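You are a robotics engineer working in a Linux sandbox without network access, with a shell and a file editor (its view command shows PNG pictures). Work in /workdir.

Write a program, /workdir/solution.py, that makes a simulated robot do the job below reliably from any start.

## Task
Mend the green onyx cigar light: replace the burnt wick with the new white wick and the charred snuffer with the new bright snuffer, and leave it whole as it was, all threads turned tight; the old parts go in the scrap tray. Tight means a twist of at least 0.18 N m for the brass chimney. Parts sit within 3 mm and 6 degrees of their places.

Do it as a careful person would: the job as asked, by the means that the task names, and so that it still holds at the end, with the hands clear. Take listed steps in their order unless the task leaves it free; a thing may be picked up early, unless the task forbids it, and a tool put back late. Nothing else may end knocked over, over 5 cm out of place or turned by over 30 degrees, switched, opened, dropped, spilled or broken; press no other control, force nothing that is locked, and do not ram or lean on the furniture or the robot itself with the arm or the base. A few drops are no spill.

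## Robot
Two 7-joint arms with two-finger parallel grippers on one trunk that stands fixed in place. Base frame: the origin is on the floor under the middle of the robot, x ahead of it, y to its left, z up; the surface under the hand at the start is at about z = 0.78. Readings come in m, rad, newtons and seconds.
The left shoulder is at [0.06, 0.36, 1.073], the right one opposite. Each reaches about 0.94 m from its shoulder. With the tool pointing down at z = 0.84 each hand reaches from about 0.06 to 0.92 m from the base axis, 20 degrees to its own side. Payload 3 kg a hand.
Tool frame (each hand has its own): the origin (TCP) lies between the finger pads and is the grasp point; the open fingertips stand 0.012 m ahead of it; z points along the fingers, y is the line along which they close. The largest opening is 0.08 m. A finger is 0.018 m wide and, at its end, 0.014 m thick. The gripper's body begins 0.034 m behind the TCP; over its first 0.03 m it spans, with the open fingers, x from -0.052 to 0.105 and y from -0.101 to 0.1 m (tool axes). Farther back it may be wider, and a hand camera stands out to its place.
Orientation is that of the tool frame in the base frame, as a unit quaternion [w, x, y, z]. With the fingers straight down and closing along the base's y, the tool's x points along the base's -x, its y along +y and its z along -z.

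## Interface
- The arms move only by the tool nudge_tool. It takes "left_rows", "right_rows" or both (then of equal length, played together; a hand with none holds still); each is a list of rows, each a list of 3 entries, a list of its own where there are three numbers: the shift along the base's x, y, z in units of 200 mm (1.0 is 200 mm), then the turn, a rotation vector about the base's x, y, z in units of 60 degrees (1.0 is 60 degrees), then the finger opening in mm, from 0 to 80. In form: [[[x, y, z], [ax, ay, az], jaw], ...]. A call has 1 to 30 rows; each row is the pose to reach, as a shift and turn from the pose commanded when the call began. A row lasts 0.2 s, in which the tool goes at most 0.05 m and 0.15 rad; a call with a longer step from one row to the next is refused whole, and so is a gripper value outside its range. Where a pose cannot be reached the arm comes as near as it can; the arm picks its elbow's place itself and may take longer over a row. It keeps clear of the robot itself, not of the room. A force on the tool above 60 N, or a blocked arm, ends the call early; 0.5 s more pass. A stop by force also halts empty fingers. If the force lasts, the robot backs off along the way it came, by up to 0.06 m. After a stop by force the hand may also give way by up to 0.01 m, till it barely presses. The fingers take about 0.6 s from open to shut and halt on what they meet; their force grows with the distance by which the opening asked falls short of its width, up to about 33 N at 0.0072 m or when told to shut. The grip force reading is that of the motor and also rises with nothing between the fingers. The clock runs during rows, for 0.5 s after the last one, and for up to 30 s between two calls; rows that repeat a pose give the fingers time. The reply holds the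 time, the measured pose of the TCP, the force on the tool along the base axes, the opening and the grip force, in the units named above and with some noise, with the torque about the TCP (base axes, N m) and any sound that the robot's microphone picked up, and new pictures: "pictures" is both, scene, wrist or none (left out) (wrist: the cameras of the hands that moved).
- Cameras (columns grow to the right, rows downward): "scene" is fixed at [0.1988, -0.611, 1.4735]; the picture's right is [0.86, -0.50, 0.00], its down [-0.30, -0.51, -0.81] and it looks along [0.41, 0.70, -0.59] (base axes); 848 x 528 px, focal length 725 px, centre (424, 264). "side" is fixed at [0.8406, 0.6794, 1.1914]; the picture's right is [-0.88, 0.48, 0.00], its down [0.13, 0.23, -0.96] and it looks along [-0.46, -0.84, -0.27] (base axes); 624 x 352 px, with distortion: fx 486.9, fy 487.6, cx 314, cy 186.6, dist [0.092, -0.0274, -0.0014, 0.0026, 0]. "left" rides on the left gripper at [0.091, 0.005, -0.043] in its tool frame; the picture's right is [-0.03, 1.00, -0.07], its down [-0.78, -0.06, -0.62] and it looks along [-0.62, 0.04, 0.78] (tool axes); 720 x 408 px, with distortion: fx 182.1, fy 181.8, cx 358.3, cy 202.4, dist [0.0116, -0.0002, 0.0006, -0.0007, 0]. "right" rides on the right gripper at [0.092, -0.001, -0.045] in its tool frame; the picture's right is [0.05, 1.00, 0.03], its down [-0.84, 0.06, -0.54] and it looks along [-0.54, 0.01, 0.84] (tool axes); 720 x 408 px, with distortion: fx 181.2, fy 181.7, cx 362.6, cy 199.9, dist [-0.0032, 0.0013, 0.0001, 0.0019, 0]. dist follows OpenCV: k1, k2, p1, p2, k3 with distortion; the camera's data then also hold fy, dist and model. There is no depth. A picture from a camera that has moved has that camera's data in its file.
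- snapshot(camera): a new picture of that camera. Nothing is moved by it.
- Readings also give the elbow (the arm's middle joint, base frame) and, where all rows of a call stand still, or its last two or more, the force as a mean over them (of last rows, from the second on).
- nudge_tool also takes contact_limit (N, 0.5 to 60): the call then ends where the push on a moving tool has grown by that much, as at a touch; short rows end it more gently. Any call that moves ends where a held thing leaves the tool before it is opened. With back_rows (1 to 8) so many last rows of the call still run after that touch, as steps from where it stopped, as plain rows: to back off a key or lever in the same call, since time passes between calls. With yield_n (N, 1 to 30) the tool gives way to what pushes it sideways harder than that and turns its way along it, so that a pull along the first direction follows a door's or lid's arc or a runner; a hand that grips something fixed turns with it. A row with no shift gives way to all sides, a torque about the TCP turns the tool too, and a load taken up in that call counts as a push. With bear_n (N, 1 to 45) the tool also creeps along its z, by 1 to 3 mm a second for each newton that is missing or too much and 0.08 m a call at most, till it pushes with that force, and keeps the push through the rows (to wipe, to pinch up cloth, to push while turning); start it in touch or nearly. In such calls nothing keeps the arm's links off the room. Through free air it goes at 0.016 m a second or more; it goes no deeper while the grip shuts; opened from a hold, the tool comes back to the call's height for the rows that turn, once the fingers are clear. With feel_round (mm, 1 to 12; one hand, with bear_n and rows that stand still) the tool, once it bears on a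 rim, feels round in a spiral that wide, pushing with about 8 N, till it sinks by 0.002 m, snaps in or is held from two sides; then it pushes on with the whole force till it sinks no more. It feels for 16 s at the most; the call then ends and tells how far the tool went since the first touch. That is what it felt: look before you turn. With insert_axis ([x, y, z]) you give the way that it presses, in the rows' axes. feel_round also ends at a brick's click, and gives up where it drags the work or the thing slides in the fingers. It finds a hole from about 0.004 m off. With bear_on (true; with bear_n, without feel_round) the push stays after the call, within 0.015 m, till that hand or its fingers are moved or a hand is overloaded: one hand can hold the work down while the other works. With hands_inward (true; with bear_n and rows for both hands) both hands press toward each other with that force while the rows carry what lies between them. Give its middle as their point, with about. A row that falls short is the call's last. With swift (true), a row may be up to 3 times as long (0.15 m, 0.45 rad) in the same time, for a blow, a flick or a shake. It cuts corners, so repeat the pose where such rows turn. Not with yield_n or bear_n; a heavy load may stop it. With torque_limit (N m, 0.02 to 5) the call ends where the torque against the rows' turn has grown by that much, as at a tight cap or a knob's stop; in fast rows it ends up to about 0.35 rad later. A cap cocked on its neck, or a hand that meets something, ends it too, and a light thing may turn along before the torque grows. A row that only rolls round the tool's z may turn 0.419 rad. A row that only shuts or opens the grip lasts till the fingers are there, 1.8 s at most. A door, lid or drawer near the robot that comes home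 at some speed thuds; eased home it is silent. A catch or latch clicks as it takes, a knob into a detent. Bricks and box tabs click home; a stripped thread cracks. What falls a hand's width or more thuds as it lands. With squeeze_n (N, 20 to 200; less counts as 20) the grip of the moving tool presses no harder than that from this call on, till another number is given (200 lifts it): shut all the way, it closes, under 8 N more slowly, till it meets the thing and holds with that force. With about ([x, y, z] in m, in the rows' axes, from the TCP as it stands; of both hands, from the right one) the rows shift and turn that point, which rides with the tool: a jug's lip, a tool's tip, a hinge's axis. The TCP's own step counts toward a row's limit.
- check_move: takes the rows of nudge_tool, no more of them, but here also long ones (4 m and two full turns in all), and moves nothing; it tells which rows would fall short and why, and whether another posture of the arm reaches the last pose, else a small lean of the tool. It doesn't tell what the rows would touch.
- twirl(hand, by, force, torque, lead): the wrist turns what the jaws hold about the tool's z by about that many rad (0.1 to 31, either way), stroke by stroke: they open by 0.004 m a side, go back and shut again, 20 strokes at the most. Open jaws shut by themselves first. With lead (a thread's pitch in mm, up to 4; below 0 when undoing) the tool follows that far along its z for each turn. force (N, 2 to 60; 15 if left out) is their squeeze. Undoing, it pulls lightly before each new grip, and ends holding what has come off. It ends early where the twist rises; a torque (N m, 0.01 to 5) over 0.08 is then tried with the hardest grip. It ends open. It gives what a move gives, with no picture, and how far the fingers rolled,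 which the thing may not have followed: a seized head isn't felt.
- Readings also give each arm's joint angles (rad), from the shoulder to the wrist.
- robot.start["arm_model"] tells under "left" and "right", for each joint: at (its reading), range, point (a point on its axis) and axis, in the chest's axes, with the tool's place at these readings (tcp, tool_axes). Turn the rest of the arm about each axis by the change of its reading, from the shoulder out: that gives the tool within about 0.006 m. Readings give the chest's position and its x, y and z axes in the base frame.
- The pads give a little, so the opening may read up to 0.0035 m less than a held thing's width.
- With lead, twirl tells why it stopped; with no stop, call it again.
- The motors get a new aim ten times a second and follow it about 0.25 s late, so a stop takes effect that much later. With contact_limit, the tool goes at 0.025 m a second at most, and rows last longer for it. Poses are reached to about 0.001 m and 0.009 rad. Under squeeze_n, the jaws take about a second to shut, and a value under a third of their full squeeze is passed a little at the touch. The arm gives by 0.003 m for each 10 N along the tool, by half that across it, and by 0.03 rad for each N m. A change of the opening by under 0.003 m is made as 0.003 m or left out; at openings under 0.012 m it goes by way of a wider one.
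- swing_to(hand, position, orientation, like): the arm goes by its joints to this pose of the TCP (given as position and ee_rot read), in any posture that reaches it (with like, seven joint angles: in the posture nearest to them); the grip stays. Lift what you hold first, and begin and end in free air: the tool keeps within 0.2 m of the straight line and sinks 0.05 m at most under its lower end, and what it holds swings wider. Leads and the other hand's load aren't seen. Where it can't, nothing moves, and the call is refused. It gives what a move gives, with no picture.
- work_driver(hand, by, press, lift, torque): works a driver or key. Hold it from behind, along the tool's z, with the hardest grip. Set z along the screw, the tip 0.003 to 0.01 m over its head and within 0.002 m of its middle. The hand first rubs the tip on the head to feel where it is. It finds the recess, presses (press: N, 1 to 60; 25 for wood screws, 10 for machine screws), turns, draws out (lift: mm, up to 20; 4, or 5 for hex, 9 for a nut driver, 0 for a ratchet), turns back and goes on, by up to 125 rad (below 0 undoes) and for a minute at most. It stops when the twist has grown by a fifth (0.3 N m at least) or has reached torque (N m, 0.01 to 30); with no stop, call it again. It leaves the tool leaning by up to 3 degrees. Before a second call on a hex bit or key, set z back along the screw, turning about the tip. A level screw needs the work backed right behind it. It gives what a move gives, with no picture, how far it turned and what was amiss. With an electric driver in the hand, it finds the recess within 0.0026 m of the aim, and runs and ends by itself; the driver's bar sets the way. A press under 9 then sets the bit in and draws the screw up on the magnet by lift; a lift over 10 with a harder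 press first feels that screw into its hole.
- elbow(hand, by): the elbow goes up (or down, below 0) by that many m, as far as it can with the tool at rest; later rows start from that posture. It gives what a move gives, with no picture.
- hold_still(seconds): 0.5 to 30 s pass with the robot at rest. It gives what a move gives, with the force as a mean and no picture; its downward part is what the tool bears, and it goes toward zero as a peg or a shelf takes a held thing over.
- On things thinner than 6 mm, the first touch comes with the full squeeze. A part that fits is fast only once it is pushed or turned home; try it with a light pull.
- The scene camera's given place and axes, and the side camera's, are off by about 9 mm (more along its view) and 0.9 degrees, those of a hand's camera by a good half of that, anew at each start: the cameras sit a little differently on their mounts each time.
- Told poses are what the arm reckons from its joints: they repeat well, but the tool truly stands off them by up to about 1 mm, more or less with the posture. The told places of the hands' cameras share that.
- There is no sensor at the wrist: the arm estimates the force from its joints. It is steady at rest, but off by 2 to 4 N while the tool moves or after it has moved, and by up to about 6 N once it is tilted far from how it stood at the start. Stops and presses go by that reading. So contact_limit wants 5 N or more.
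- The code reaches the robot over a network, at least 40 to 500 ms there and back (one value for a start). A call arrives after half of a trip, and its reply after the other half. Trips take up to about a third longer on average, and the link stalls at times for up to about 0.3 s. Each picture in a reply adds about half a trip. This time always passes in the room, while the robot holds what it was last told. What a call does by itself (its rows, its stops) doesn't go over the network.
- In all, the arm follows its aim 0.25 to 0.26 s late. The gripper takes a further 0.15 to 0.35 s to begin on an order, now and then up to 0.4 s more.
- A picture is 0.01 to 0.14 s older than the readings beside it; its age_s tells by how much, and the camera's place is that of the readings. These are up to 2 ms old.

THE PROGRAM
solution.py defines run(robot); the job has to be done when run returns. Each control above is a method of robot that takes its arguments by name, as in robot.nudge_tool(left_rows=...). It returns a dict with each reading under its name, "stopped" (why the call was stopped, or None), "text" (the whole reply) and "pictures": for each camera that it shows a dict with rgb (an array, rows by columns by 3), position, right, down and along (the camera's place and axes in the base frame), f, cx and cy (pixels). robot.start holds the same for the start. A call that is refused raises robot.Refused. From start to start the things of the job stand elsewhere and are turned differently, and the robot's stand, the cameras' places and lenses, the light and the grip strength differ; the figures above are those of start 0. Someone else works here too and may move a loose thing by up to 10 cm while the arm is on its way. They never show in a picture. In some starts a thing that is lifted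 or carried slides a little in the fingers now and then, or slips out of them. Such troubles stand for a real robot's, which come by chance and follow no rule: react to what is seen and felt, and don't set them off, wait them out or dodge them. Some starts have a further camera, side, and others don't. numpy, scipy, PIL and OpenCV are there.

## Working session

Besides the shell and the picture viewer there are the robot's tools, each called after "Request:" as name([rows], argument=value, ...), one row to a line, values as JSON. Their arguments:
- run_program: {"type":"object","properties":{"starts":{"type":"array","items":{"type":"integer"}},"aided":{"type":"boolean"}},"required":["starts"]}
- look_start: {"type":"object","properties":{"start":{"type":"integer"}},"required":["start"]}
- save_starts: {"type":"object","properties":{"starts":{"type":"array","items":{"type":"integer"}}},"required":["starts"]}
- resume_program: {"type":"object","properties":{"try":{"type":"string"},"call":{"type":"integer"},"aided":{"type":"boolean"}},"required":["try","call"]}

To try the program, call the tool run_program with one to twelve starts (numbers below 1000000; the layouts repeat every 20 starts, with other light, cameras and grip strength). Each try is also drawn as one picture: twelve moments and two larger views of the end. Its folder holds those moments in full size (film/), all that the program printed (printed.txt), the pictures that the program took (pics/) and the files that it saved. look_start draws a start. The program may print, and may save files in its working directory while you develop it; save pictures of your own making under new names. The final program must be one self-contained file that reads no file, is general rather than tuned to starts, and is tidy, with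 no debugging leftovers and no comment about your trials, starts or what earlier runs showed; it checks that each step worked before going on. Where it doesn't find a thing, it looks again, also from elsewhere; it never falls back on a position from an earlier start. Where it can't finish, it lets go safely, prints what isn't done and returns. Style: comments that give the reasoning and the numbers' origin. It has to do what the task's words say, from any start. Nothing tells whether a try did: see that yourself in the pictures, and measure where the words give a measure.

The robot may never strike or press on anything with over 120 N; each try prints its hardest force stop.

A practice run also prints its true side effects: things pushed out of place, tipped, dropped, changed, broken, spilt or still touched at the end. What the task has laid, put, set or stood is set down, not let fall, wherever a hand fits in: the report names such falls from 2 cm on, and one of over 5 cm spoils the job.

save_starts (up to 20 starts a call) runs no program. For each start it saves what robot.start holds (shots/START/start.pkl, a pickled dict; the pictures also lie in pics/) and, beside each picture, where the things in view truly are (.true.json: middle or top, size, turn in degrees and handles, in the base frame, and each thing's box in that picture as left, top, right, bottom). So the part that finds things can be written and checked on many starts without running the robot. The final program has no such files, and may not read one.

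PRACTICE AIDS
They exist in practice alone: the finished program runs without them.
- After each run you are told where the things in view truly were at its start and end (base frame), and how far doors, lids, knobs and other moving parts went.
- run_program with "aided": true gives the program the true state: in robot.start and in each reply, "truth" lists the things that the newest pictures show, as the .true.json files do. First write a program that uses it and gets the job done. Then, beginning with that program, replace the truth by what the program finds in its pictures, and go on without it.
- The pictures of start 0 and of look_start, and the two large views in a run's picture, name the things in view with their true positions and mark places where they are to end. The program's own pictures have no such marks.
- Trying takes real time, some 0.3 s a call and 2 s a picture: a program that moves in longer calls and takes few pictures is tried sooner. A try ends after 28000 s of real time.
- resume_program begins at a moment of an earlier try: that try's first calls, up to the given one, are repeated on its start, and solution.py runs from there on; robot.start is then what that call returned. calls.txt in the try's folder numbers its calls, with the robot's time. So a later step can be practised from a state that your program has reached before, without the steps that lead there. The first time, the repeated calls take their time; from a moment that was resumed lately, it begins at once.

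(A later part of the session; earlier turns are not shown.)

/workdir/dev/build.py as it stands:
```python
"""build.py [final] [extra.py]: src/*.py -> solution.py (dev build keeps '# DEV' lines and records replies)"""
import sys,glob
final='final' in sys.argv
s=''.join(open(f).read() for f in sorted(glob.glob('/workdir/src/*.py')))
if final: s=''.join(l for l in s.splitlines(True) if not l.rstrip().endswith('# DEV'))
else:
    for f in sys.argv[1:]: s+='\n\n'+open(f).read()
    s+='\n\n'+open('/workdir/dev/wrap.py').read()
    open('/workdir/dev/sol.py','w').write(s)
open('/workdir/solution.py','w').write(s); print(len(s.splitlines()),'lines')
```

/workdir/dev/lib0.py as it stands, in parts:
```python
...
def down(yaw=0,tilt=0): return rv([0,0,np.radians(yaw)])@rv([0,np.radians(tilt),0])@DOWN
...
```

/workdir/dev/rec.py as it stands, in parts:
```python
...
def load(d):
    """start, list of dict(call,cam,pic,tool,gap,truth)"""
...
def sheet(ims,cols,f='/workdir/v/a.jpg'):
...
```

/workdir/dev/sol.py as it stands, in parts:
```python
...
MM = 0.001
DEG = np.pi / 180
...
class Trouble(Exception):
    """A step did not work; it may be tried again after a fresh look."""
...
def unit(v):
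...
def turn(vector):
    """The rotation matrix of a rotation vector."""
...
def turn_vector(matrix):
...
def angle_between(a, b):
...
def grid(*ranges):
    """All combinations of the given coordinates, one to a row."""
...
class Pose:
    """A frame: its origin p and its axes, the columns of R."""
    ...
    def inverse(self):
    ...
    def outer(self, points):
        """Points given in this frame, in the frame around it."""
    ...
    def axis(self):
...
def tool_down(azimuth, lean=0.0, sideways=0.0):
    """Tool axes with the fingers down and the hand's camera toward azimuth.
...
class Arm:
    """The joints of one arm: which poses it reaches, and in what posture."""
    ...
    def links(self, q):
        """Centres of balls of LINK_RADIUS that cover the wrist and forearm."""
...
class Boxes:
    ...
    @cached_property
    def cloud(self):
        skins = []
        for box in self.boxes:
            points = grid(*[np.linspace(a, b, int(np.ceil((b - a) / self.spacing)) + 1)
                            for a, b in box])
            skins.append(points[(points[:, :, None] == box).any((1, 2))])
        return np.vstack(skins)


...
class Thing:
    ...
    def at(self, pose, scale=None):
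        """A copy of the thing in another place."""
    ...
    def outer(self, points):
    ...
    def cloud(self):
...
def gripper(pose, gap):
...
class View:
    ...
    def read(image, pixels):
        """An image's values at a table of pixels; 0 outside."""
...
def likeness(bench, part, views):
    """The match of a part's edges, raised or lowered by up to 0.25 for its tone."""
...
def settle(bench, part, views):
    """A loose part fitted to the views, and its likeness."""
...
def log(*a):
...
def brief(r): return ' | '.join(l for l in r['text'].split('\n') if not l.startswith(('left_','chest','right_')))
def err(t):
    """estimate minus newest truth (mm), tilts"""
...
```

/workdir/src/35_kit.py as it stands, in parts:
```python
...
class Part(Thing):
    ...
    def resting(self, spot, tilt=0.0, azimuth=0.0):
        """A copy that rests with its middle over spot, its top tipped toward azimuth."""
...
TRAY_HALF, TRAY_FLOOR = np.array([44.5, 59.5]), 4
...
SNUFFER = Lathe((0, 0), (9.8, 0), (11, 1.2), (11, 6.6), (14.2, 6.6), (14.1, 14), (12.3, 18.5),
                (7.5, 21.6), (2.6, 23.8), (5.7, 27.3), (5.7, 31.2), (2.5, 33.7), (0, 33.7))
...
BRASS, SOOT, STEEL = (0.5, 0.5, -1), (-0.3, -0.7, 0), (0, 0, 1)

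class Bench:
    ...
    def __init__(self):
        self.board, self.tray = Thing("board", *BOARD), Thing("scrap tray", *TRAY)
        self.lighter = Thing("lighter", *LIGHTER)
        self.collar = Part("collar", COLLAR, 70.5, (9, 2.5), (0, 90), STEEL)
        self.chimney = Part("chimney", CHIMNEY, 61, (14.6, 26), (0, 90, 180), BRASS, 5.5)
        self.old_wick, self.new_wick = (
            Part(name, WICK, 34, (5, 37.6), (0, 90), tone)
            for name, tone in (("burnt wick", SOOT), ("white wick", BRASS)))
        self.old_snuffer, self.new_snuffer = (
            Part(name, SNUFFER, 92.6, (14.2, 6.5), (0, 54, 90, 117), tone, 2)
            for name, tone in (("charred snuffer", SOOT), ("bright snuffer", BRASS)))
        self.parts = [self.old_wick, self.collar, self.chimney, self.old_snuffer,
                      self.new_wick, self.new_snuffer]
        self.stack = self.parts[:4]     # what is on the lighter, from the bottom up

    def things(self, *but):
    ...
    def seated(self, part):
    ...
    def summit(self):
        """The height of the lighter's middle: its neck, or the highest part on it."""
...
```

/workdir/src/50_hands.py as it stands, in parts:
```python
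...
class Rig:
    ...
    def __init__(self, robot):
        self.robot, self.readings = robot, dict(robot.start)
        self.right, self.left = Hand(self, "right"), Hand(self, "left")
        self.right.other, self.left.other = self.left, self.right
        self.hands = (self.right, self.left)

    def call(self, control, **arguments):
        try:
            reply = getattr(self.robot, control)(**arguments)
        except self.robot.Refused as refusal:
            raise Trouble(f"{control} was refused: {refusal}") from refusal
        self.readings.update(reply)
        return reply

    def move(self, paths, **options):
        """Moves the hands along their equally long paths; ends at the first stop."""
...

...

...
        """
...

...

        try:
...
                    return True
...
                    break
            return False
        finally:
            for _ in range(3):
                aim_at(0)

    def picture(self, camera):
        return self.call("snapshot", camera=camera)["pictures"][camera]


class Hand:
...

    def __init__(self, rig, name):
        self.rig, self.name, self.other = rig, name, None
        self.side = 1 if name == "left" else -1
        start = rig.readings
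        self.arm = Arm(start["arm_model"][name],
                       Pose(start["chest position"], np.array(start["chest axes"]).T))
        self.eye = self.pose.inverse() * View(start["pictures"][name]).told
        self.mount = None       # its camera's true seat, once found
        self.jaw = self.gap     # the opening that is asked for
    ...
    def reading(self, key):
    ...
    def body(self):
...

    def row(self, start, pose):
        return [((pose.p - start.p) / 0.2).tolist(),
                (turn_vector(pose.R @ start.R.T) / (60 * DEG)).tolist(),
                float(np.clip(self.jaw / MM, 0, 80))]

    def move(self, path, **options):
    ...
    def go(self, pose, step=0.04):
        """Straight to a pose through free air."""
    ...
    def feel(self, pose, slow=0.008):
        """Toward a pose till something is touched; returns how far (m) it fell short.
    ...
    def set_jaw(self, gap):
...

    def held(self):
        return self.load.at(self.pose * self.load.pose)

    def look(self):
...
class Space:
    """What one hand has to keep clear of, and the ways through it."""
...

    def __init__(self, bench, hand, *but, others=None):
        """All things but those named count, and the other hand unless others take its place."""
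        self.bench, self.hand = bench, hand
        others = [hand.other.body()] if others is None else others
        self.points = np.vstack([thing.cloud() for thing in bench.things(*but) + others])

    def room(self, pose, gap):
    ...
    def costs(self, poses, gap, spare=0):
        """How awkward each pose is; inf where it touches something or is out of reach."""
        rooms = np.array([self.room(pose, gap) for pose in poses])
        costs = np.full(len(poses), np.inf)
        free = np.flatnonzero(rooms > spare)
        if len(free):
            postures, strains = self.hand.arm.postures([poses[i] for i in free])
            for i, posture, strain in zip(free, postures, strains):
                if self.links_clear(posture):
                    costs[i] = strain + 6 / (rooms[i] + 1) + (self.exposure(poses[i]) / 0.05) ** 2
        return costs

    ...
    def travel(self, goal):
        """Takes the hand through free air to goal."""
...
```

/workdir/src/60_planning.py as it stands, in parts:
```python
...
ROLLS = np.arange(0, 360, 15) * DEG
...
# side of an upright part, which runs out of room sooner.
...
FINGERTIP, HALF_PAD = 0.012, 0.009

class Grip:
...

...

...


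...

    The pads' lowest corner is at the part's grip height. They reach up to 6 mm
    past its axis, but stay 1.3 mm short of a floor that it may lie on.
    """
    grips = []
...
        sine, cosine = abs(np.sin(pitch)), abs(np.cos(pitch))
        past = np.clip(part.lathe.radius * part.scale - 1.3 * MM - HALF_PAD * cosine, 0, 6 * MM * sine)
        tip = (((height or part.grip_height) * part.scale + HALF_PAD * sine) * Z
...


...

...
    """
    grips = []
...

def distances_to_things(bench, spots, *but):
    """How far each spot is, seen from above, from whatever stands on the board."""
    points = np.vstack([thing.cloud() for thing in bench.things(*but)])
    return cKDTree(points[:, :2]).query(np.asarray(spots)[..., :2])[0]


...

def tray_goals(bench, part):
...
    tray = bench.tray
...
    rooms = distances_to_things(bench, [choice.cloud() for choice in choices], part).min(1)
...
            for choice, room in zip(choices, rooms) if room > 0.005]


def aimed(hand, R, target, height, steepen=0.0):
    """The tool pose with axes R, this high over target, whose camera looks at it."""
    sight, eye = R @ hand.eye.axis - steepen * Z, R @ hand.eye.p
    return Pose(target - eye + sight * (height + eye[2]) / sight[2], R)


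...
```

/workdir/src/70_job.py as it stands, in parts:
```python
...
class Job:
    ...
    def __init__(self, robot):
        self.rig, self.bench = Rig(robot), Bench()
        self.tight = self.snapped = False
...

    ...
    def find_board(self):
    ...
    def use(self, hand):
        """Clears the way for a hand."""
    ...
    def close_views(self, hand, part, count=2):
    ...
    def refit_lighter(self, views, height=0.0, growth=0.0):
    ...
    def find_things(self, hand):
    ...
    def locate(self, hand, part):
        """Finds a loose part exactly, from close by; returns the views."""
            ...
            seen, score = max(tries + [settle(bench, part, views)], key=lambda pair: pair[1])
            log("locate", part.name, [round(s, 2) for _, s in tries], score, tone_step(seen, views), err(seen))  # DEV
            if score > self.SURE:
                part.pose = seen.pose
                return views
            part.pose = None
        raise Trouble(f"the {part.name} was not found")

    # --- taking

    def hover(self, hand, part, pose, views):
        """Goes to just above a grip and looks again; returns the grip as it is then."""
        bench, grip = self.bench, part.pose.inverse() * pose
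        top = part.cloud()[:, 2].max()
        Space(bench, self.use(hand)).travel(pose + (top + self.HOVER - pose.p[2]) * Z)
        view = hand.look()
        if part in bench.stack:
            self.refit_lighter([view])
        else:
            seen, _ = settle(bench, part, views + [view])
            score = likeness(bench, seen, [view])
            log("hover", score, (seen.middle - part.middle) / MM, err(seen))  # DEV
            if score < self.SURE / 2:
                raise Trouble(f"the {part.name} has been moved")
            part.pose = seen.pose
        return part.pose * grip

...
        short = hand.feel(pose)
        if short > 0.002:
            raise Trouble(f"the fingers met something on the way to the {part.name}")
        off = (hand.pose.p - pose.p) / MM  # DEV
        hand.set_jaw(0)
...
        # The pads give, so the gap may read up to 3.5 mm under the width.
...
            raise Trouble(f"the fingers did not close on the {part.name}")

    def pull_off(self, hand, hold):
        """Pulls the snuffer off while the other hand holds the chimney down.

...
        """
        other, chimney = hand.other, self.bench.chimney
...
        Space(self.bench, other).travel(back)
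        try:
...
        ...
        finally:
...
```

Request:
resume_program(try="runs/017_start2", call=30, aided=true)

```text
start 2: the program ran to its end; ended at 279 s after 180 calls; force stops 0; side effects: dl chimney is still touched; dl charred is still touched; picture: runs/027_start2/film.png
truly, at the start (base frame, m): white wick middle [0.702, -0.104, 0.769], turned -94.0 degrees; brass chimney middle [0.621, -0.13, 0.833], turned -97.0 degrees; bright snuffer middle [0.566, -0.272, 0.769], turned 86.0 degrees; charred snuffer middle [0.621, -0.13, 0.864], turned -97.0 degrees; scrap top [0.598, 0.001, 0.755], turned 121.0 degrees; cotton swab middle [0.64, -0.423, 0.822], turned 71.0 degrees; cotton swab middle [0.676, -0.419, 0.822], turned 71.0 degrees; cotton swab middle [0.702, -0.445, 0.822], turned 71.0 degrees; scrap tray middle [0.598, 0.001, 0.76], turned 121.0 degrees; green job board middle [0.573, -0.124, 0.763], turned -97.0 degrees; onyx cigar light body middle [0.621, -0.13, 0.794], turned -97.0 degrees; small screwdriver middle [0.736, -0.449, 0.807], turned -89.0 degrees; wooden tool block middle [0.689, -0.432, 0.76], turned -109.0 degrees; toothbrush middle [0.781, -0.334, 0.747], turned 14.0 degrees
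truly, at the end (base frame, m): white wick middle [0.702, -0.104, 0.769], turned -94.0 degrees; steel wick collar middle [0.622, -0.13, 0.829], turned -97.0 degrees; brass chimney middle [0.622, -0.13, 0.833], turned -98.0 degrees; bright snuffer middle [0.566, -0.272, 0.769], turned 86.0 degrees; charred snuffer middle [0.621, -0.131, 0.87], turned -97.0 degrees; scrap top [0.598, 0.001, 0.755], turned 121.0 degrees; onyx cigar light body middle [0.622, -0.13, 0.794], turned -98.0 degrees; green job board middle [0.573, -0.124, 0.763], turned -97.0 degrees; scrap tray middle [0.598, 0.001, 0.76], turned 121.0 degrees; yellow polishing cloth middle [0.809, -0.042, 0.741], its own corners [[0.723, 0.058, 0.741], [0.709, -0.123, 0.741], [0.891, -0.138, 0.741], [0.905, 0.043, 0.741]], 100% lying open; felt polishing block middle [0.861, -0.216, 0.765], turned 141.0 degrees; toothbrush middle [0.781, -0.334, 0.747], turned 14.0 degrees; cotton swab middle [0.676, -0.419, 0.822], turned 71.0 degrees; cotton swab middle [0.64, -0.423, 0.822], turned 71.0 degrees; wooden tool block middle [0.689, -0.432, 0.76], turned -109.0 degrees; cotton swab middle [0.702, -0.445, 0.822], turned 71.0 degrees
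15 0 0.1,11.4 gap 10.0 G31 ratio 0.49 [13.9 -1.1  2.2  9.7 28.6]  g left
15 0 1.3,5.5 gap 10.4 G31 ratio 0.57 [17.9  0.6  0.4 10.5 31.2]  
15 0 -7.8,5.7 gap 10.4 G31 ratio 0.53 [16.3 -0.4  0.2 10.4 30.7]  
25 0 -8.7,7.6 gap 10.4 G31 ratio 0.55 [16.2  1.   3.2 10.1 29.6]  
25 0 -10.4,7.7 gap 9.6 G32 ratio 0.51 [15.7  1.6  1.2  9.4 30.6]  g left
25 10 -12.4,7.7 gap 6.1 G0 ratio 2.55 [5.6 2.7 2.1 6.4 2.2]  
33 0 -9.9,9.3 gap 9.6 G33 ratio 0.71 [22.2  1.   0.3  9.4 31.4]  g left
33 0 -10.3,9.1 gap 9.7 G27 ratio 0.56 [14.7  1.1  0.3  9.7 26.2]  g left
33 10 -12.6,9.3 gap 6.2 G1 ratio 3.33 [9.  2.  2.1 6.6 2.7]  
40 0 -11.7,10.7 gap 6.2 G0 ratio 4.36 [ 9.6 -0.4  1.3  6.6  2.2]  
40 10 -12.0,10.7 gap 6.5 G1 ratio 4.00 [10.8  2.3  1.4  6.9  2.7]  
65 0 6.0,-5.1 gap 11.1 G33 ratio 0.78 [24.8  0.8  0.5 10.8 31.7]  g left
65 0 5.1,-6.2 gap 11.6 G36 ratio 0.85 [30.3 -0.6  0.4 11.4 35.7] pop 
(65, 5, -6, 0)
```

```bash
cd /workdir
python3 - <<'E'
p='/workdir/src/50_hands.py'; s=open(p).read()
s=s.replace('''        self.hands = (self.right, self.left)
''','''        self.hands = (self.right, self.left)
        self.sounds = []
''')
s=s.replace('''        self.readings.update(reply)
        return reply
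''','''        self.readings.update(reply)
        self.sounds.append(str(reply.get("heard")))
        return reply
''')
s=s.replace('''    def picture(self, camera):''','''    def push(self, ways, sound):
        """Has each hand push its way, ever harder, till a sound is heard; tells whether it was.

        The arms are springs, so a force is set by aiming that much farther. It
        rises to 50 N: fits take up to 42, and the arm stops itself at 60.
        """
        idle = {hand: (hand.pose, hand.reading("contact_force")) for hand in ways}

        def aim_at(force):
            missing = {hand: force * way + hand.reading("contact_force") - idle[hand][1]
                       for hand, way in ways.items()}
            return self.move({hand: [hand.pose + Hand.GIVE * missing[hand]] for hand in ways})

        try:
            for force in range(6, 64, 3):
                reply = aim_at(min(force, 50))
                log("push", *[f"{(h.pose.p - idle[h][0].p) / MM} {h.reading('contact_force') - idle[h][1]}" for h in ways])  # DEV
                if sound in str(reply.get("heard")):
                    return True
                if reply["stopped"] or any(np.linalg.norm(hand.pose.p - idle[hand][0].p) > 0.008
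                                           for hand in ways):
                    break
            return False
        finally:
            for _ in range(3):
                aim_at(0)

    def picture(self, camera):''')
s=s.replace('''class Hand:
    def __init__''','''class Hand:
    GIVE = 0.3 * MM     # for each newton

    def __init__''')
a=s.index("    def give(self"); b=s.index("    def held(self")
s=s[:a]+s[b:]
s=s.replace('''        self.sounds = []
''','').replace('''        self.sounds.append(str(reply.get("heard")))
''','')
open(p,'w').write(s)

p='/workdir/src/60_planning.py'; s=open(p).read()
a=s.index("def grip_pose"); b=s.index("def distances_to_things")
s=s[:a]+'''class Grip:
    """A way to hold a part: the tool's pose in the part's frame, the width there, a cost."""

    def __init__(self, pose, width, cost):
        self.pose, self.width, self.cost = pose, width, cost
        self.opening = width + 0.01     # leaves 5 mm on each side

    def around(self, place):
        """Tool poses for the part in this place; it is round, so any side will do."""
        return [place * Pose(R=turn(roll * Z)) * self.pose for roll in ROLLS]


def side_grips(part, pitches=PITCHES, height=None):
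    """Grips across a part's axis.

    The pads' lowest corner is at the part's grip height. They reach up to 6 mm
    past its axis, but stay 1.3 mm short of a floor that it may lie on.
    """
    grips = []
    for pitch in np.array(pitches) * DEG:
        sine, cosine = abs(np.sin(pitch)), abs(np.cos(pitch))
        past = np.clip(part.lathe.radius * part.scale - 1.3 * MM - HALF_PAD * cosine, 0, 6 * MM * sine)
        tip = (((height or part.grip_height) * part.scale + HALF_PAD * sine) * Z
               - past * np.sign(pitch) * X)
        R = tool_down(0, pitch)
        grips.append(Grip(Pose(tip - FINGERTIP * R[:, 2], R), 2 * part.grip_radius * part.scale,
                          2 * abs(pitch)))
    return grips


def knob_grips(snuffer, firm):
    """Grips for pulling at a snuffer; its body tapers, so they take its knob.

    The firm ones come from the side and reach past the knob till it lies at
    the pads' rear edge, which bites and holds some 40 percent more.
    """
    grips = []
    for pitch in np.array((-70, 70, -80) if firm else (0, 12, -12, 22, -22)) * DEG:
        R = tool_down(0, pitch)
        knob = np.array((5.5 * np.sign(pitch), 0, -6) if firm else (0, 0, 6.5)) * MM
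        grips.append(Grip(Pose(KNOB_HEIGHT * snuffer.scale * Z - R @ knob, R),
                          2 * KNOB_RADIUS * snuffer.scale, 2 * abs(pitch)))
    return grips


def cheapest(space, poses, gap, extra=0.0):
    """The cost and the pose of the best choice; of equals, the one with least turning."""
    if not poses:
        return np.inf, None
    now = space.hand.pose.R
    costs = (space.costs(poses, gap) + extra
             + [0.1 * np.linalg.norm(turn_vector(pose.R @ now.T)) for pose in poses])
    return costs.min(), poses[costs.argmin()]


def plan_put(space, grip, goals):
    """The best tool pose that brings a held part to one of the (cost, pose) goals."""
    return cheapest(space, [pose for _, goal in goals for pose in grip.around(goal)],
                    grip.opening, np.repeat([cost for cost, _ in goals], len(ROLLS)))


def plan_pick(space, part, grips, put_cost):
    """The cost, tool pose and grip that are best for taking a part and then putting it."""
    best = np.inf, None, None
    for grip in grips:
        if grip.cost + 0.6 < best[0]:       # even the easiest two poses cost 0.6
            cost, pose = cheapest(space, grip.around(part.pose), grip.opening, grip.cost)
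            if cost < best[0]:
                cost += put_cost(grip)
            if cost < best[0]:
                best = cost, pose, grip
    return best


def plan_pull(bench, hand, part, grips, put_cost):
    """Like plan_pick, with a pose for the other hand low on the chimney under the part.

    Should that hand slide, its fingers come to bear on the tank's shoulder.
    """
    chimney = bench.chimney
    jump = 0.02 * Z     # the arm springs up by this much when the snuffer lets go
    holding = side_grips(chimney, (40, 48, -60, -70, -80, -90), height=1.5)
    holds, gap = [pose for grip in holding for pose in grip.around(chimney.pose)], holding[0].opening
    costs = Space(bench, hand.other, chimney, others=[part.at(part.pose + jump)]).costs(holds, gap)
    best = np.inf, None, None, None
    for i in np.argsort(costs)[:20]:
        if costs[i] + 2 < best[0]:
            space = Space(bench, hand, part, others=[gripper(holds[i], gap)])
            cost, pose, grip = plan_pick(space, part, grips, put_cost)
            if cost + costs[i] < best[0]:
                best = cost + costs[i], pose, grip, holds[i]
    return best


'''+s[b:]
s=s.replace("PITCHES = np.array([0, 20, -20, 35, -35, 55, -55, 65, -70, 75, -80, -90, -97]) * DEG","PITCHES = (0, 20, -20, 35, -35, 55, -55, 65, -70, 75, -80, -90, -97)")
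a=s.index("def tray_goals"); b=s.index("def aimed")
s=s[:a]+'''def tray_goals(bench, part):
    """Free places toward either end of the tray; a snuffer had better stand, a wick lies."""
    tray = bench.tray
    tilts = (0, 54) if part.lathe is SNUFFER else (90,)
    choices = [part.resting(tray.outer((0, y, TRAY_FLOOR)), tilt * DEG, tray.pose.yaw + azimuth)
               for y in (-24, 24) for tilt in tilts for azimuth in (ROLLS[::3] if tilt else [0])]
    rooms = distances_to_things(bench, [choice.cloud() for choice in choices], part).min(1)
    return [(0.01 / room + 3 * choice.pose.tilt, choice.pose)
            for choice, room in zip(choices, rooms) if room > 0.005]


'''+s[b:]
open(p,'w').write(s)

p='/workdir/src/35_kit.py'; s=open(p).read()
s=s.replace("BRASS, SOOT, STEEL =","KNOB_RADIUS, KNOB_HEIGHT = 5.6, 29.4\nBRASS, SOOT, STEEL =").replace("(14.2, 7.5)","(14.2, 6.5)")
open(p,'w').write(s)

p='/workdir/src/70_job.py'; s=open(p).read()
a=s.index("    # --- taking")
s=s[:a]+'''    # --- taking

    def hover(self, hand, part, pose, views):
        """Goes to just above a grip and looks again; returns the grip as it is then."""
        bench, grip = self.bench, part.pose.inverse() * pose
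        top = part.cloud()[:, 2].max()
        Space(bench, self.use(hand)).travel(pose + (top + self.HOVER - pose.p[2]) * Z)
        view = hand.look()
        if part in bench.stack:
            self.refit_lighter([view])
        else:
            seen, _ = settle(bench, part, views + [view])
            score = likeness(bench, seen, [view])
            log("hover", score, (seen.middle - part.middle) / MM, err(seen))  # DEV
            if score < self.SURE / 2:
                raise Trouble(f"the {part.name} has been moved")
            part.pose = seen.pose
        return part.pose * grip

    def close_on(self, hand, part, pose, width):
        short = hand.feel(pose)
        if short > 0.002:
            raise Trouble(f"the fingers met something on the way to the {part.name}")
        off = (hand.pose.p - pose.p) / MM  # DEV
        hand.set_jaw(0)
        log("grip", part.name, hand.name, "pitch", angle_between(-pose.axis, part.pose.axis) / DEG, "off", off, "gap", (hand.gap - width) / MM, hand.reading("contact_force"), "G", hand.reading("gripper_force"))  # DEV
        # The pads give, so the gap may read up to 3.5 mm under the width.
        if not -0.0035 < hand.gap - width < 0.0015:
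            raise Trouble(f"the fingers did not close on the {part.name}")

    def pull_off(self, hand, hold):
        """Pulls the snuffer off while the other hand holds the chimney down.

        The snuffer's catch may be several times stronger than the lighter's weight.
        """
        other, chimney = hand.other, self.bench.chimney
        back, grip = hold + -0.06 * hold.axis, side_grips(chimney)[0]
        other.jaw = grip.opening
        Space(self.bench, other).travel(back)
        try:
            self.close_on(other, chimney, hold, grip.width)
            self.rig.push({hand: Z, other: -Z}, "pop")
            if hand.feel(hand.pose + 0.012 * Z, 0) > 0.003 or hand.gap < 0.005:
                raise Trouble("the snuffer did not come off")
        finally:
            other.set_jaw(grip.opening)
            other.go(back)

    def unscrew(self, hand):
        for _ in range(3):
            reply = self.rig.call("twirl", hand=hand.name, by=-31, force=60,
                                  lead=-self.PITCH * self.bench.lighter.scale / MM)
            if "come off" in reply["text"]:
                return
        raise Trouble("the chimney did not come off")

    def take(self, part, goals):
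        """Takes a part up with the hand that can best bring it to one of the goals."""
        bench, views, hold = self.bench, [], None
        pulling = part in bench.stack and part.lathe is SNUFFER
        for hand in self.rig.hands:
            if part not in bench.stack:
                views = self.locate(hand, part)
            space = Space(bench, hand, part, others=[])
            put_cost = lru_cache(lambda grip: plan_put(space, grip, goals(bench, part))[0])
            if pulling:
                cost, pose, grip, hold = plan_pull(bench, hand, part, knob_grips(part, self.pulls), put_cost)
            else:
                cost, pose, grip = plan_pick(space, part, side_grips(part), put_cost)
            log("plan", part.name, hand.name, cost)  # DEV
            if pose:
                break
        else:
            raise Trouble(f"no hand can get at the {part.name}")
        before = bench.lighter.pose.p
        hand.jaw = grip.opening
        pose = self.hover(hand, part, pose, views)
        self.close_on(hand, part, pose, grip.width)
        held = hand.pose.inverse() * part.pose
        held.p[1] = 0       # the fingers centre it between them
        if pulling:
            self.pulls += 1
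            self.pull_off(hand, hold + (bench.lighter.pose.p - before))
        elif part is bench.chimney and part in bench.stack:
            self.unscrew(hand)
        hand.load, part.pose = part.at(held), None
        rise = 0.012
        if part in bench.stack:
            bench.stack.remove(part)
            rise += bench.summit() - hand.held().underside
        if hand.feel(hand.pose + max(rise, 0.002) * Z, 0) > 0.003:
            raise Trouble(f"the {part.name} is stuck")
        return self.use(hand)

    # --- putting

    def carry(self, hand, part, goals, over):
        """Brings the held part to just above the best goal; returns the tool's pose there."""
        bench = self.bench
        space = Space(bench, hand)
        cost, pose = plan_put(space, Grip(hand.load.pose.inverse(), hand.gap, 0), goals(bench, part))
        if not np.isfinite(cost):
            raise Trouble(f"the {hand.name} hand cannot put the {part.name} there")
        space.travel(pose + over * Z)
        return pose

    def let_go(self, hand, part):
        part.pose, hand.load = hand.held().pose, None
        hand.set_jaw(hand.gap + 0.01)
        hand.go(hand.pose + (part.cloud()[:, 2].max() + self.HOVER - hand.pose.p[2]) * Z, 0.01)
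        hand.look()  # DEV
        log("left", part.name, err(part))  # DEV

    def set_down(self, hand, part, goals):
        pose = self.carry(hand, part, goals, 0.03)
        view = hand.look()
        log("held", err(hand.held()))  # DEV
        short = hand.feel(pose + -0.005 * Z, 0.012)
        log("set down", short / MM - 5, hand.reading("contact_force"))  # DEV
        self.let_go(hand, part)

    def insert(self, hand, part):
        bench = self.bench
        depth = bench.summit() - bench.seated(part).underside
        pose = self.carry(hand, part, seat_goals, depth + 0.012)
        before = bench.lighter.pose.p
        self.refit_lighter([hand.look()])
        log("held", err(hand.held()))  # DEV
        pose = pose + (bench.lighter.pose.p - before)
        hand.go(pose + (depth + 0.003) * Z)
        short = hand.feel(pose + -0.003 * Z, 0.02) - 0.003
        log("insert", part.name, short / MM, (hand.pose.p - pose.p) / MM, hand.reading("contact_force"))  # DEV
        if short > (part.proud + 2) * part.scale:
            reply = hand.move([hand.pose], bear_n=8, feel_round=4, insert_axis=[0, 0, -1])
            short = hand.pose.p[2] - pose.p[2]
            log("felt", (hand.pose.p - pose.p) / MM, brief(reply))  # DEV
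        if short > (part.proud + 2) * part.scale:
            raise Trouble(f"the {part.name} did not go in")
        if part is bench.chimney:
            self.tighten(hand)
        self.let_go(hand, part)
        bench.stack.append(part)
        part.pose = bench.seated(part).pose

    def tighten(self, hand):
        for _ in range(2):
            z = hand.pose.p[2]  # DEV
            reply = self.rig.call("twirl", hand=hand.name, by=31, force=20, torque=self.TWIST,
                                  lead=self.PITCH * self.bench.lighter.scale / MM)
            hand.jaw = hand.gap
            log("tighten", (hand.pose.p[2] - z) / MM, brief(reply))  # DEV
            if reply["stopped"]:
                break

    def press(self, hand, part):
        bench = self.bench
        _, pose, grip = plan_pick(Space(bench, hand, part), part, knob_grips(part, False), lambda grip: 0)
        hand.jaw = grip.opening
        Space(bench, hand).travel(pose + 0.02 * Z)
        hand.feel(pose + 0.004 * Z)
        hand.set_jaw(grip.width + 0.002)
        log("dome", hand.feel(pose + -0.005 * Z) / MM - 5)  # DEV
        self.rig.push({hand: -Z}, "snap")
        hand.go(pose + self.HOVER * Z, 0.01)

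    def run(self):
        bench = self.bench
        self.find_board()
        self.find_things(self.rig.right)
        for part, goals in ((bench.old_snuffer, tray_goals), (bench.chimney, parking_goals),
                            (bench.collar, parking_goals), (bench.old_wick, tray_goals)):
            try:
                hand = self.take(part, goals)
            except Trouble:
                if part is not bench.old_snuffer:
                    raise
                self.rig.right.set_jaw(0.03)
                self.rig.right.go(self.rig.right.pose + 0.03 * Z)
                hand = self.take(part, goals)
            self.set_down(hand, part, goals)
        for part in (bench.new_wick, bench.collar, bench.chimney, bench.new_snuffer):
            hand = self.take(part, seat_goals)
            self.insert(hand, part)
        self.press(hand, part)
        self.refit_lighter(self.close_views(hand, part))
        self.use(hand.other)


def seat_goals(bench, part):
    return [(0.0, bench.seated(part).pose)]


def run(robot):
    Job(robot).run()
'''
s=s.replace("self.tight = self.snapped = False","self.tight = self.snapped = False\n        self.pulls = 0")
open(p,'w').write(s)
E
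python3 dev/build.py
```

```text
1657 lines
```

Request:
run_program(starts=[0,2], aided=true)

```text
start 0: the program ran to its end; ended at 96 s after 34 calls; force stops 0; side effects: dl charred is still touched; picture: runs/028_start0/film.png
truly, at the start (base frame, m): white wick middle [0.594, -0.194, 0.8], turned 13.0 degrees; brass chimney middle [0.549, -0.019, 0.876], turned -91.0 degrees; bright snuffer middle [0.598, -0.135, 0.809], turned -81.0 degrees; charred snuffer middle [0.549, -0.019, 0.907], turned -91.0 degrees; scrap top [0.427, -0.009, 0.796], turned -168.0 degrees; cotton swab middle [0.678, -0.368, 0.867], turned 131.0 degrees; cotton swab middle [0.716, -0.358, 0.867], turned 131.0 degrees; cotton swab middle [0.663, -0.404, 0.867], turned 131.0 degrees; small screwdriver middle [0.736, -0.329, 0.851], turned -29.0 degrees; wooden tool block middle [0.697, -0.363, 0.802], turned -49.0 degrees; toothbrush middle [0.728, -0.251, 0.789], turned -26.0 degrees; yellow polishing cloth middle [0.75, 0.075, 0.781], its own corners [[0.657, 0.181, 0.781], [0.643, -0.013, 0.781], [0.837, -0.028, 0.781], [0.851, 0.166, 0.781]], 100% lying open; onyx cigar light body middle [0.549, -0.019, 0.835], turned -91.0 degrees; felt polishing block middle [0.825, -0.102, 0.794], turned -41.0 degrees; glass soaking dish middle [0.896, -0.288, 0.803], turned -94.0 degrees; spirit bottle cap middle [0.991, -0.334, 0.905], turned -37.0 degrees
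truly, at the end (base frame, m): white wick middle [0.594, -0.194, 0.8], turned 13.0 degrees; brass chimney middle [0.549, -0.019, 0.876], turned -91.0 degrees; bright snuffer middle [0.598, -0.135, 0.809], turned -81.0 degrees; charred snuffer middle [0.549, -0.019, 0.907], turned -91.0 degrees; scrap top [0.427, -0.009, 0.796], turned -168.0 degrees; onyx cigar light body middle [0.549, -0.019, 0.835], turned -91.0 degrees; green job board middle [0.498, -0.018, 0.804], turned -91.0 degrees; scrap tray middle [0.427, -0.009, 0.801], turned -168.0 degrees; yellow polishing cloth middle [0.75, 0.075, 0.781], its own corners [[0.657, 0.181, 0.781], [0.643, -0.013, 0.781], [0.837, -0.028, 0.781], [0.851, 0.166, 0.781]], 100% lying open; toothbrush middle [0.728, -0.251, 0.789], turned -26.0 degrees; felt polishing block middle [0.825, -0.102, 0.794], turned -41.0 degrees; small screwdriver middle [0.736, -0.329, 0.851], turned -29.0 degrees; cotton swab middle [0.678, -0.368, 0.867], turned 131.0 degrees; cotton swab middle [0.716, -0.358, 0.867], turned 131.0 degrees; polish tin lid middle [0.913, -0.086, 0.797], turned -89.0 degrees; wooden tool block middle [0.697, -0.363, 0.802], turned -49.0 degrees
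truly, parts that move: swab tin lid turns from 0 (shut) to 102 (open) degrees: -0 at the start, -0 to -0 on the way, -0 at the end
~~~~~~~~^^
  File "solution.py", line 1602, in run
    hand = self.take(part, goals)
  File "solution.py", line 1506, in take
    self.pull_off(hand, hold + (bench.lighter.pose.p - before))
    ~~~~~~~~~~~~~^^^^^^^^^^^^^^^^^^^^^^^^^^^^^^^^^^^^^^^^^^^^^^
  File "solution.py", line 1462, in pull_off
    Space(self.bench, other).travel(back)
    ~~~~~~~~~~~~~~~~~~~~~~~~~~~~~~~^^^^^^
  File "solution.py", line 1115, in travel
    hand.cross(path)
    ~~~~~~~~~~^^^^^^
  File "solution.py", line 993, in cross
    stop = self.move(path + path[-1:])["stopped"]       # one more row lets the arm catch up
           ~~~~~~~~~^^^^^^^^^^^^^^^^^^
  File "solution.py", line 986, in move
    return self.rig.move({self: path}, **options)
           ~~~~~~~~~~~~~^^^^^^^^^^^^^^^^^^^^^^^^^
  File "solution.py", line 915, in move
    raise Trouble("the arm fell short")
<run_path>.Trouble: the arm fell short

start 2: the program ran to its end; ended at 337 s after 119 calls; force stops 0; side effects: dl burnt is still touched; picture: runs/028_start2/film.png
truly, at the start (base frame, m): white wick middle [0.702, -0.104, 0.769], turned -94.0 degrees; brass chimney middle [0.621, -0.13, 0.833], turned -97.0 degrees; bright snuffer middle [0.566, -0.272, 0.769], turned 86.0 degrees; charred snuffer middle [0.621, -0.13, 0.864], turned -97.0 degrees; scrap top [0.598, 0.001, 0.755], turned 121.0 degrees; cotton swab middle [0.64, -0.423, 0.822], turned 71.0 degrees; cotton swab middle [0.676, -0.419, 0.822], turned 71.0 degrees; cotton swab middle [0.702, -0.445, 0.822], turned 71.0 degrees; scrap tray middle [0.598, 0.001, 0.76], turned 121.0 degrees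; green job board middle [0.573, -0.124, 0.763], turned -97.0 degrees; onyx cigar light body middle [0.621, -0.13, 0.794], turned -97.0 degrees; small screwdriver middle [0.736, -0.449, 0.807], turned -89.0 degrees; wooden tool block middle [0.689, -0.432, 0.76], turned -109.0 degrees; toothbrush middle [0.781, -0.334, 0.747], turned 14.0 degrees
truly, at the end (base frame, m): white wick middle [0.702, -0.104, 0.769], turned -94.0 degrees; steel wick collar middle [0.517, -0.155, 0.758], turned -107.0 degrees; brass chimney middle [0.525, -0.093, 0.771], turned 0.0 degrees; bright snuffer middle [0.565, -0.272, 0.769], turned 86.0 degrees; burnt wick middle [0.621, -0.129, 0.862], turned -85.0 degrees; charred snuffer middle [0.581, -0.014, 0.773], turned -103.0 degrees; scrap top [0.598, 0.001, 0.755], turned 121.0 degrees; onyx cigar light body middle [0.621, -0.129, 0.794], turned -97.0 degrees; green job board middle [0.573, -0.124, 0.763], turned -97.0 degrees; scrap tray middle [0.598, 0.001, 0.76], turned 121.0 degrees; yellow polishing cloth middle [0.809, -0.042, 0.741], its own corners [[0.723, 0.058, 0.741], [0.709, -0.123, 0.741], [0.891, -0.138, 0.741], [0.905, 0.043, 0.741]], 100% lying open; felt polishing block middle [0.861, -0.216, 0.765], turned 141.0 degrees; toothbrush middle [0.781, -0.334, 0.747], turned 14.0 degrees; cotton swab middle [0.676, -0.419, 0.822], turned 71.0 degrees; cotton swab middle [0.64, -0.423, 0.822], turned 71.0 degrees; cotton swab middle [0.702, -0.445, 0.822], turned 71.0 degrees
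truly, parts that move: swab tin lid turns from 0 (shut) to 102 (open) degrees: -0 at the start, -0 to -0 on the way, -0 at the end
Traceback (most recent call last):
  File "solution.py", line 1653, in run
    try: _run(r)
         ~~~~^^^
  File "solution.py", line 1617, in run
    Job(robot).run()
    ~~~~~~~~~~~~~~^^
  File "solution.py", line 1603, in run
    self.set_down(hand, part, goals)
    ~~~~~~~~~~~~~^^^^^^^^^^^^^^^^^^^
  File "solution.py", line 1538, in set_down
    pose = self.carry(hand, part, goals, 0.03)
  File "solution.py", line 1526, in carry
    raise Trouble(f"the {hand.name} hand cannot put the {part.name} there")
<run_path>.Trouble: the right hand cannot put the burnt wick there
```

```bash
cd /workdir && tail -n +8 runs/028_start2/log.txt | awk '/push/{n++; if(n%4) next} {print}' | cut -c1-170; tail -n +8 runs/028_start0/log.txt | cut -c1-170; python3 dev/calls.py 028_start0 27 34 q
```

```text
[22] plan charred snuffer right 4.81
[25] lighter 0.64 1.02 [ 0.   -0.14  0.  ] E[0.01 0.25 0.01]
[27] grip charred snuffer right pitch 22.00 off [ 0.04 -0.   -0.37] gap -1.00 [-0.4  0.1  0.7] G 55.8
[31] grip chimney left pitch 80.00 off [ 0.64 -0.22 -0.05] gap -1.51 [-2.6  0.2 -0.1] G 55.4
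[35] push [-0.1 -0.4  0. ] [ -1.   -1.1 -17.5] [ 0.  -0.4 -0.3] [-0.9  1.7 13. ]
[39] push [-0.6 -0.5  0.3] [  1.2  -0.7 -26.2] [-0.5 -0.4 -1.8] [-1.5  1.4 23. ]
[43]   -> nudge_tool stopped in row 1 (right hand): the held thing left the tool; the commanded pose is now the measured one 
[50] plan charred snuffer right 9.20
[55] lighter 0.82 1.02 [-0.48 -0.2   0.  ] E[-0.47  0.05  0.01]
[57] grip charred snuffer right pitch 70.00 off [-0.04 -0.09  0.54] gap 0.00 [ 2.8 -1.3 -0.3] G 56.1
[61] grip chimney left pitch 80.00 off [-0.71 -0.13  0.55] gap -1.61 [-1.1  1.1  0.3] G 55.7
[62] push [0.1 0.  0. ] [-1.   1.  -4.1] [0. 0. 0.] [-2.1  1.   4.6]
[66] push [-0.3 -0.2  0.3] [ -1.2  -0.2 -25.1] [-0.1 -0.3 -0.2] [-2.8  1.2 16.5]
[70]   -> nudge_tool None pop
[70] push [-2.1  0.3  5.6] [-3.4  3.6  2.1] [ 0.3  0.3 -2.7] [ 1.6 -0.6 23.7]
[84] held E[-0.22 -0.34 -0.47] tilt 54/54 age0
[85]   -> nudge_tool stopped in row 14 (right hand): the force on the tool changed by as much as was asked; the commanded pose now  
[85] set down -1.15 [ 2.5 -0.5  2. ]
[88] left charred snuffer E[-2.91  3.42  0.37] tilt 54/58 age0
[88] plan chimney right 1.77
[90] lighter 0.56 1.02 [0.08 0.82 0.  ] E[-0.39  0.87  0.01]
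[92] grip chimney right pitch 0.00 off [-0.31  0.13  0.67] gap -0.41 [ 3.5 -2.2  1. ] G 55.6
[94]   -> twirl it has come off its thread and is still held 
[97] held E[-0.25  0.03  1.71] tilt 0/1 age0
[98]   -> nudge_tool stopped in row 12 (right hand): the force on the tool changed by as much as was asked; the commanded pose now  
[98] set down 1.27 [ 1.  -0.7 -0.8]
[101] left chimney E[-0.24 -0.81  1.61] tilt 0/0 age0
[101] plan collar right 2.77
[104] lighter 0.63 1.02 [-0.29  0.23  0.  ] E[-0.68  0.11  0.01]
[106] grip collar right pitch 0.00 off [ 0.08 -0.01 -0.09] gap -1.11 [ 1.4 -2.5  0.8] G 55.8
[109] held E[0.14 0.63 0.96] tilt 0/0 age0
[110]   -> nudge_tool stopped in row 13 (right hand): the force on the tool changed by as much as was asked; the commanded pose now  
[110] set down 1.03 [ 2.3 -0.7  0.3]
[113] left collar E[-0.61  0.46  1.66] tilt 0/0 age0
[113] plan burnt wick right 12.49
[116] lighter 0.62 1.02 [-0.51  0.41  0.  ] E[-1.19  0.51  0.01]
[118] grip burnt wick right pitch 70.00 off [ 0.1  -0.61 -0.43] gap -1.07 [-0.2 -3.9  1.6] G 55.6
[119] cpu 42.18
[21] plan charred snuffer right 4.54
[23] lighter 0.75 1.04 [-0.22 -0.16  0.  ] E[-0.15 -0.35  0.9 ]
[25] grip charred snuffer right pitch 22.00 off [ 0.02  0.01 -0.43] gap -0.80 [0.8 1.9 1.6] G 33.2
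[25] swing
[26] REFUSED swing_to it found no way there; nothing moved
[28] plan charred snuffer right 8.71
[30] lighter 0.83 1.04 [-0.36 -0.41  0.  ] E[-0.51 -0.76  0.9 ]
[32] grip charred snuffer right pitch 70.00 off [ 0.92  0.4  -0.02] gap -0.10 [1.4 1.5 1.8] G 32.7
[33] cpu 42.11
27 nudge_tool r n1 d[0. 0. 0.] w[0. 0. 0.] j30 t78 p[547.6 -17.1 926. ] F[0.7, 1.7, 1.0] g30.0/0.0 q[0.286, 0.414, 0.457, 1.937, -0.663, 1.038, -0.946] 
28 nudge_tool r n2 d[ 0.  0. 30.] w[0. 0. 0.] j30 t78 p[548.  -17.6 956.1] F[0.8, 0.6, 1.0] g30.0/0.1 q[0.276, 0.363, 0.471, 1.927, -0.625, 1.082, -0.986] 
29 nudge_tool r n11 d[ 6.  -7.2 -1.3] w[-38.4 -28.2  14.4] j22 t88 p[553.6 -24.2 954.2] F[1.6, 1.0, 0.5] g22.1/0.0 q[0.613, 0.492, 0.326, 1.934, -1.335, 1.508, -0.71] 
30 snapshot 
31 nudge_tool r n11 d[  0.1  -1.  -30.8] w[-0.3 -0.2 -0.2] j22 t91 p[554.6 -24.8 923.4] F[1.6, 1.8, 1.6] g22.1/0.0 q[0.625, 0.557, 0.311, 1.918, -1.358, 1.508, -0.667] 
32 nudge_tool r n1 d[0. 0. 0.] w[0. 0. 0.] j0 t92 p[554.7 -24.9 923.5] F[1.4, 1.5, 1.8] g11.6/32.7 q[0.625, 0.557, 0.311, 1.918, -1.36, 1.506, -0.667] 
33 nudge_tool l n18 d[ 140.6 -356.3  -31.8] w[ 58.3  24.7 -71.3] j40 t96 p[ 424.9  184.9 1103.4] F[0.6, 1.2, -0.2] g39.9/0.0 q[0.178, -0.374, 0.475, 2.375, -0.433, 1.337, -0.065] 
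```

```bash
cd /workdir && dev/py - <<'E'
from rec import *
import pickle
first,C=pickle.load(open('/workdir/runs/028_start0/calls.pkl','rb'))
print(brief(C[32][2])); print(C[24][2]['right_ee_rot'],C[24][2]['right_elbow'])
fs=sorted(glob.glob('runs/028_start0/film/*.png')); print(fs)
sheet([cv2.resize(cv2.imread(f),None,fx=.6,fy=.6) for f in (fs[-4],fs[-1])],2)
E
```

```text
time: 95.5 | left hand out of reach, approached as far as the arm can: row 12 (row 12: the arm would meet the other arm; short by 0.017 m and 0.07 rad) | left joints allow a turn about the tool's z of: [1.745, 0.0]
[0.102, 0.843, -0.501, 0.166] [0.237, -0.2699, 1.3333]
['runs/028_start0/film/00_0s.png', 'runs/028_start0/film/01_6s.png', 'runs/028_start0/film/02_12s.png', 'runs/028_start0/film/03_20s.png', 'runs/028_start0/film/04_27s.png', 'runs/028_start0/film/05_55s.png', 'runs/028_start0/film/06_55s.png', 'runs/028_start0/film/07_70s.png', 'runs/028_start0/film/08_76s.png', 'runs/028_start0/film/09_88s.png', 'runs/028_start0/film/10_95s.png', 'runs/028_start0/film/11_96s.png']
```

View /workdir/v/a.jpg

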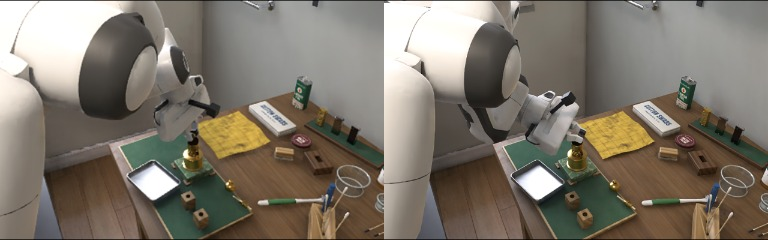

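```bash
cd /workdir && python3 - <<'E'
p='/workdir/src/50_hands.py'; s=open(p).read()
s=s.replace('''    def __init__(self, bench, hand, *but, others=None):
        """All things but those named count, and the other hand unless others take its place."""
        self.bench, self.hand = bench, hand
        others = [hand.other.body()] if others is None else others
        self.points = np.vstack([thing.cloud() for thing in bench.things(*but) + others])
''','''    def __init__(self, bench, hand, *but, others=None):
        """All things but those named count, and the other arm unless others take its place."""
        self.bench, self.hand, self.shared = bench, hand, bool(others)
        others = [hand.other] if others is None else others
        self.points = np.vstack([thing.cloud() for thing in bench.things(*but) + others])
''')
s=s.replace('''        free = np.flatnonzero(rooms > spare)
''','''        # Where both hands work together, each wrist has to keep to its own side.
        sides = np.array([-self.hand.side * unit(pose.axis[:2])[1] for pose in poses])
        free = np.flatnonzero((rooms > spare) & ((sides > 0.35) | (not self.shared)))
''')
s=s.replace('''    def row(self, start, pose):''','''    def cloud(self):
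        """Points on the hand and the forearm."""
        ball = Arm.LINK_RADIUS * unit(grid(*[(-1, 0, 1)] * 3))
        return np.vstack([self.body().cloud(),
                          *(self.arm.links(self.reading("joint angles"))[:, None] + ball)])

    def row(self, start, pose):''')
open(p,'w').write(s)
p='/workdir/src/60_planning.py'; s=open(p).read()
s=s.replace('''a snuffer had better stand, a wick lies."""
    tray = bench.tray
    tilts = (0, 54) if part.lathe is SNUFFER else (90,)''','''a snuffer had better stand.

    A wick is let go with its tail on the floor and its middle 1 cm above it.
    """
    tray = bench.tray
    tilts = (0, 56) if part.lathe is SNUFFER else (70,)''').replace("3 * choice.pose.tilt, choice.pose","2 * (choice.pose.tilt - tilts[0] * DEG), choice.pose")
open(p,'w').write(s)
p='/workdir/src/35_kit.py'; s=open(p).read()
s=s.replace("(0, 54, 90, 117)","(0, 57, 90, 117)")
open(p,'w').write(s)
E
python3 dev/build.py; cat > dev/lg <<'E'
#!/bin/bash
# lg RUN [from-call] : compact log
awk -v f=${2:-0} '{c=substr($1,2)+0} c<f{next} /force on the tool changed/{next} / push /{n++; if(n%5) next} {print}' /workdir/runs/$1/log.txt | sed -e 's/  */ /g; s/\[ /[/g; s/ age0//; s/np.float64//g' | cut -c1-${3:-190}
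E
chmod +x dev/lg
```

```text
1668 lines
```

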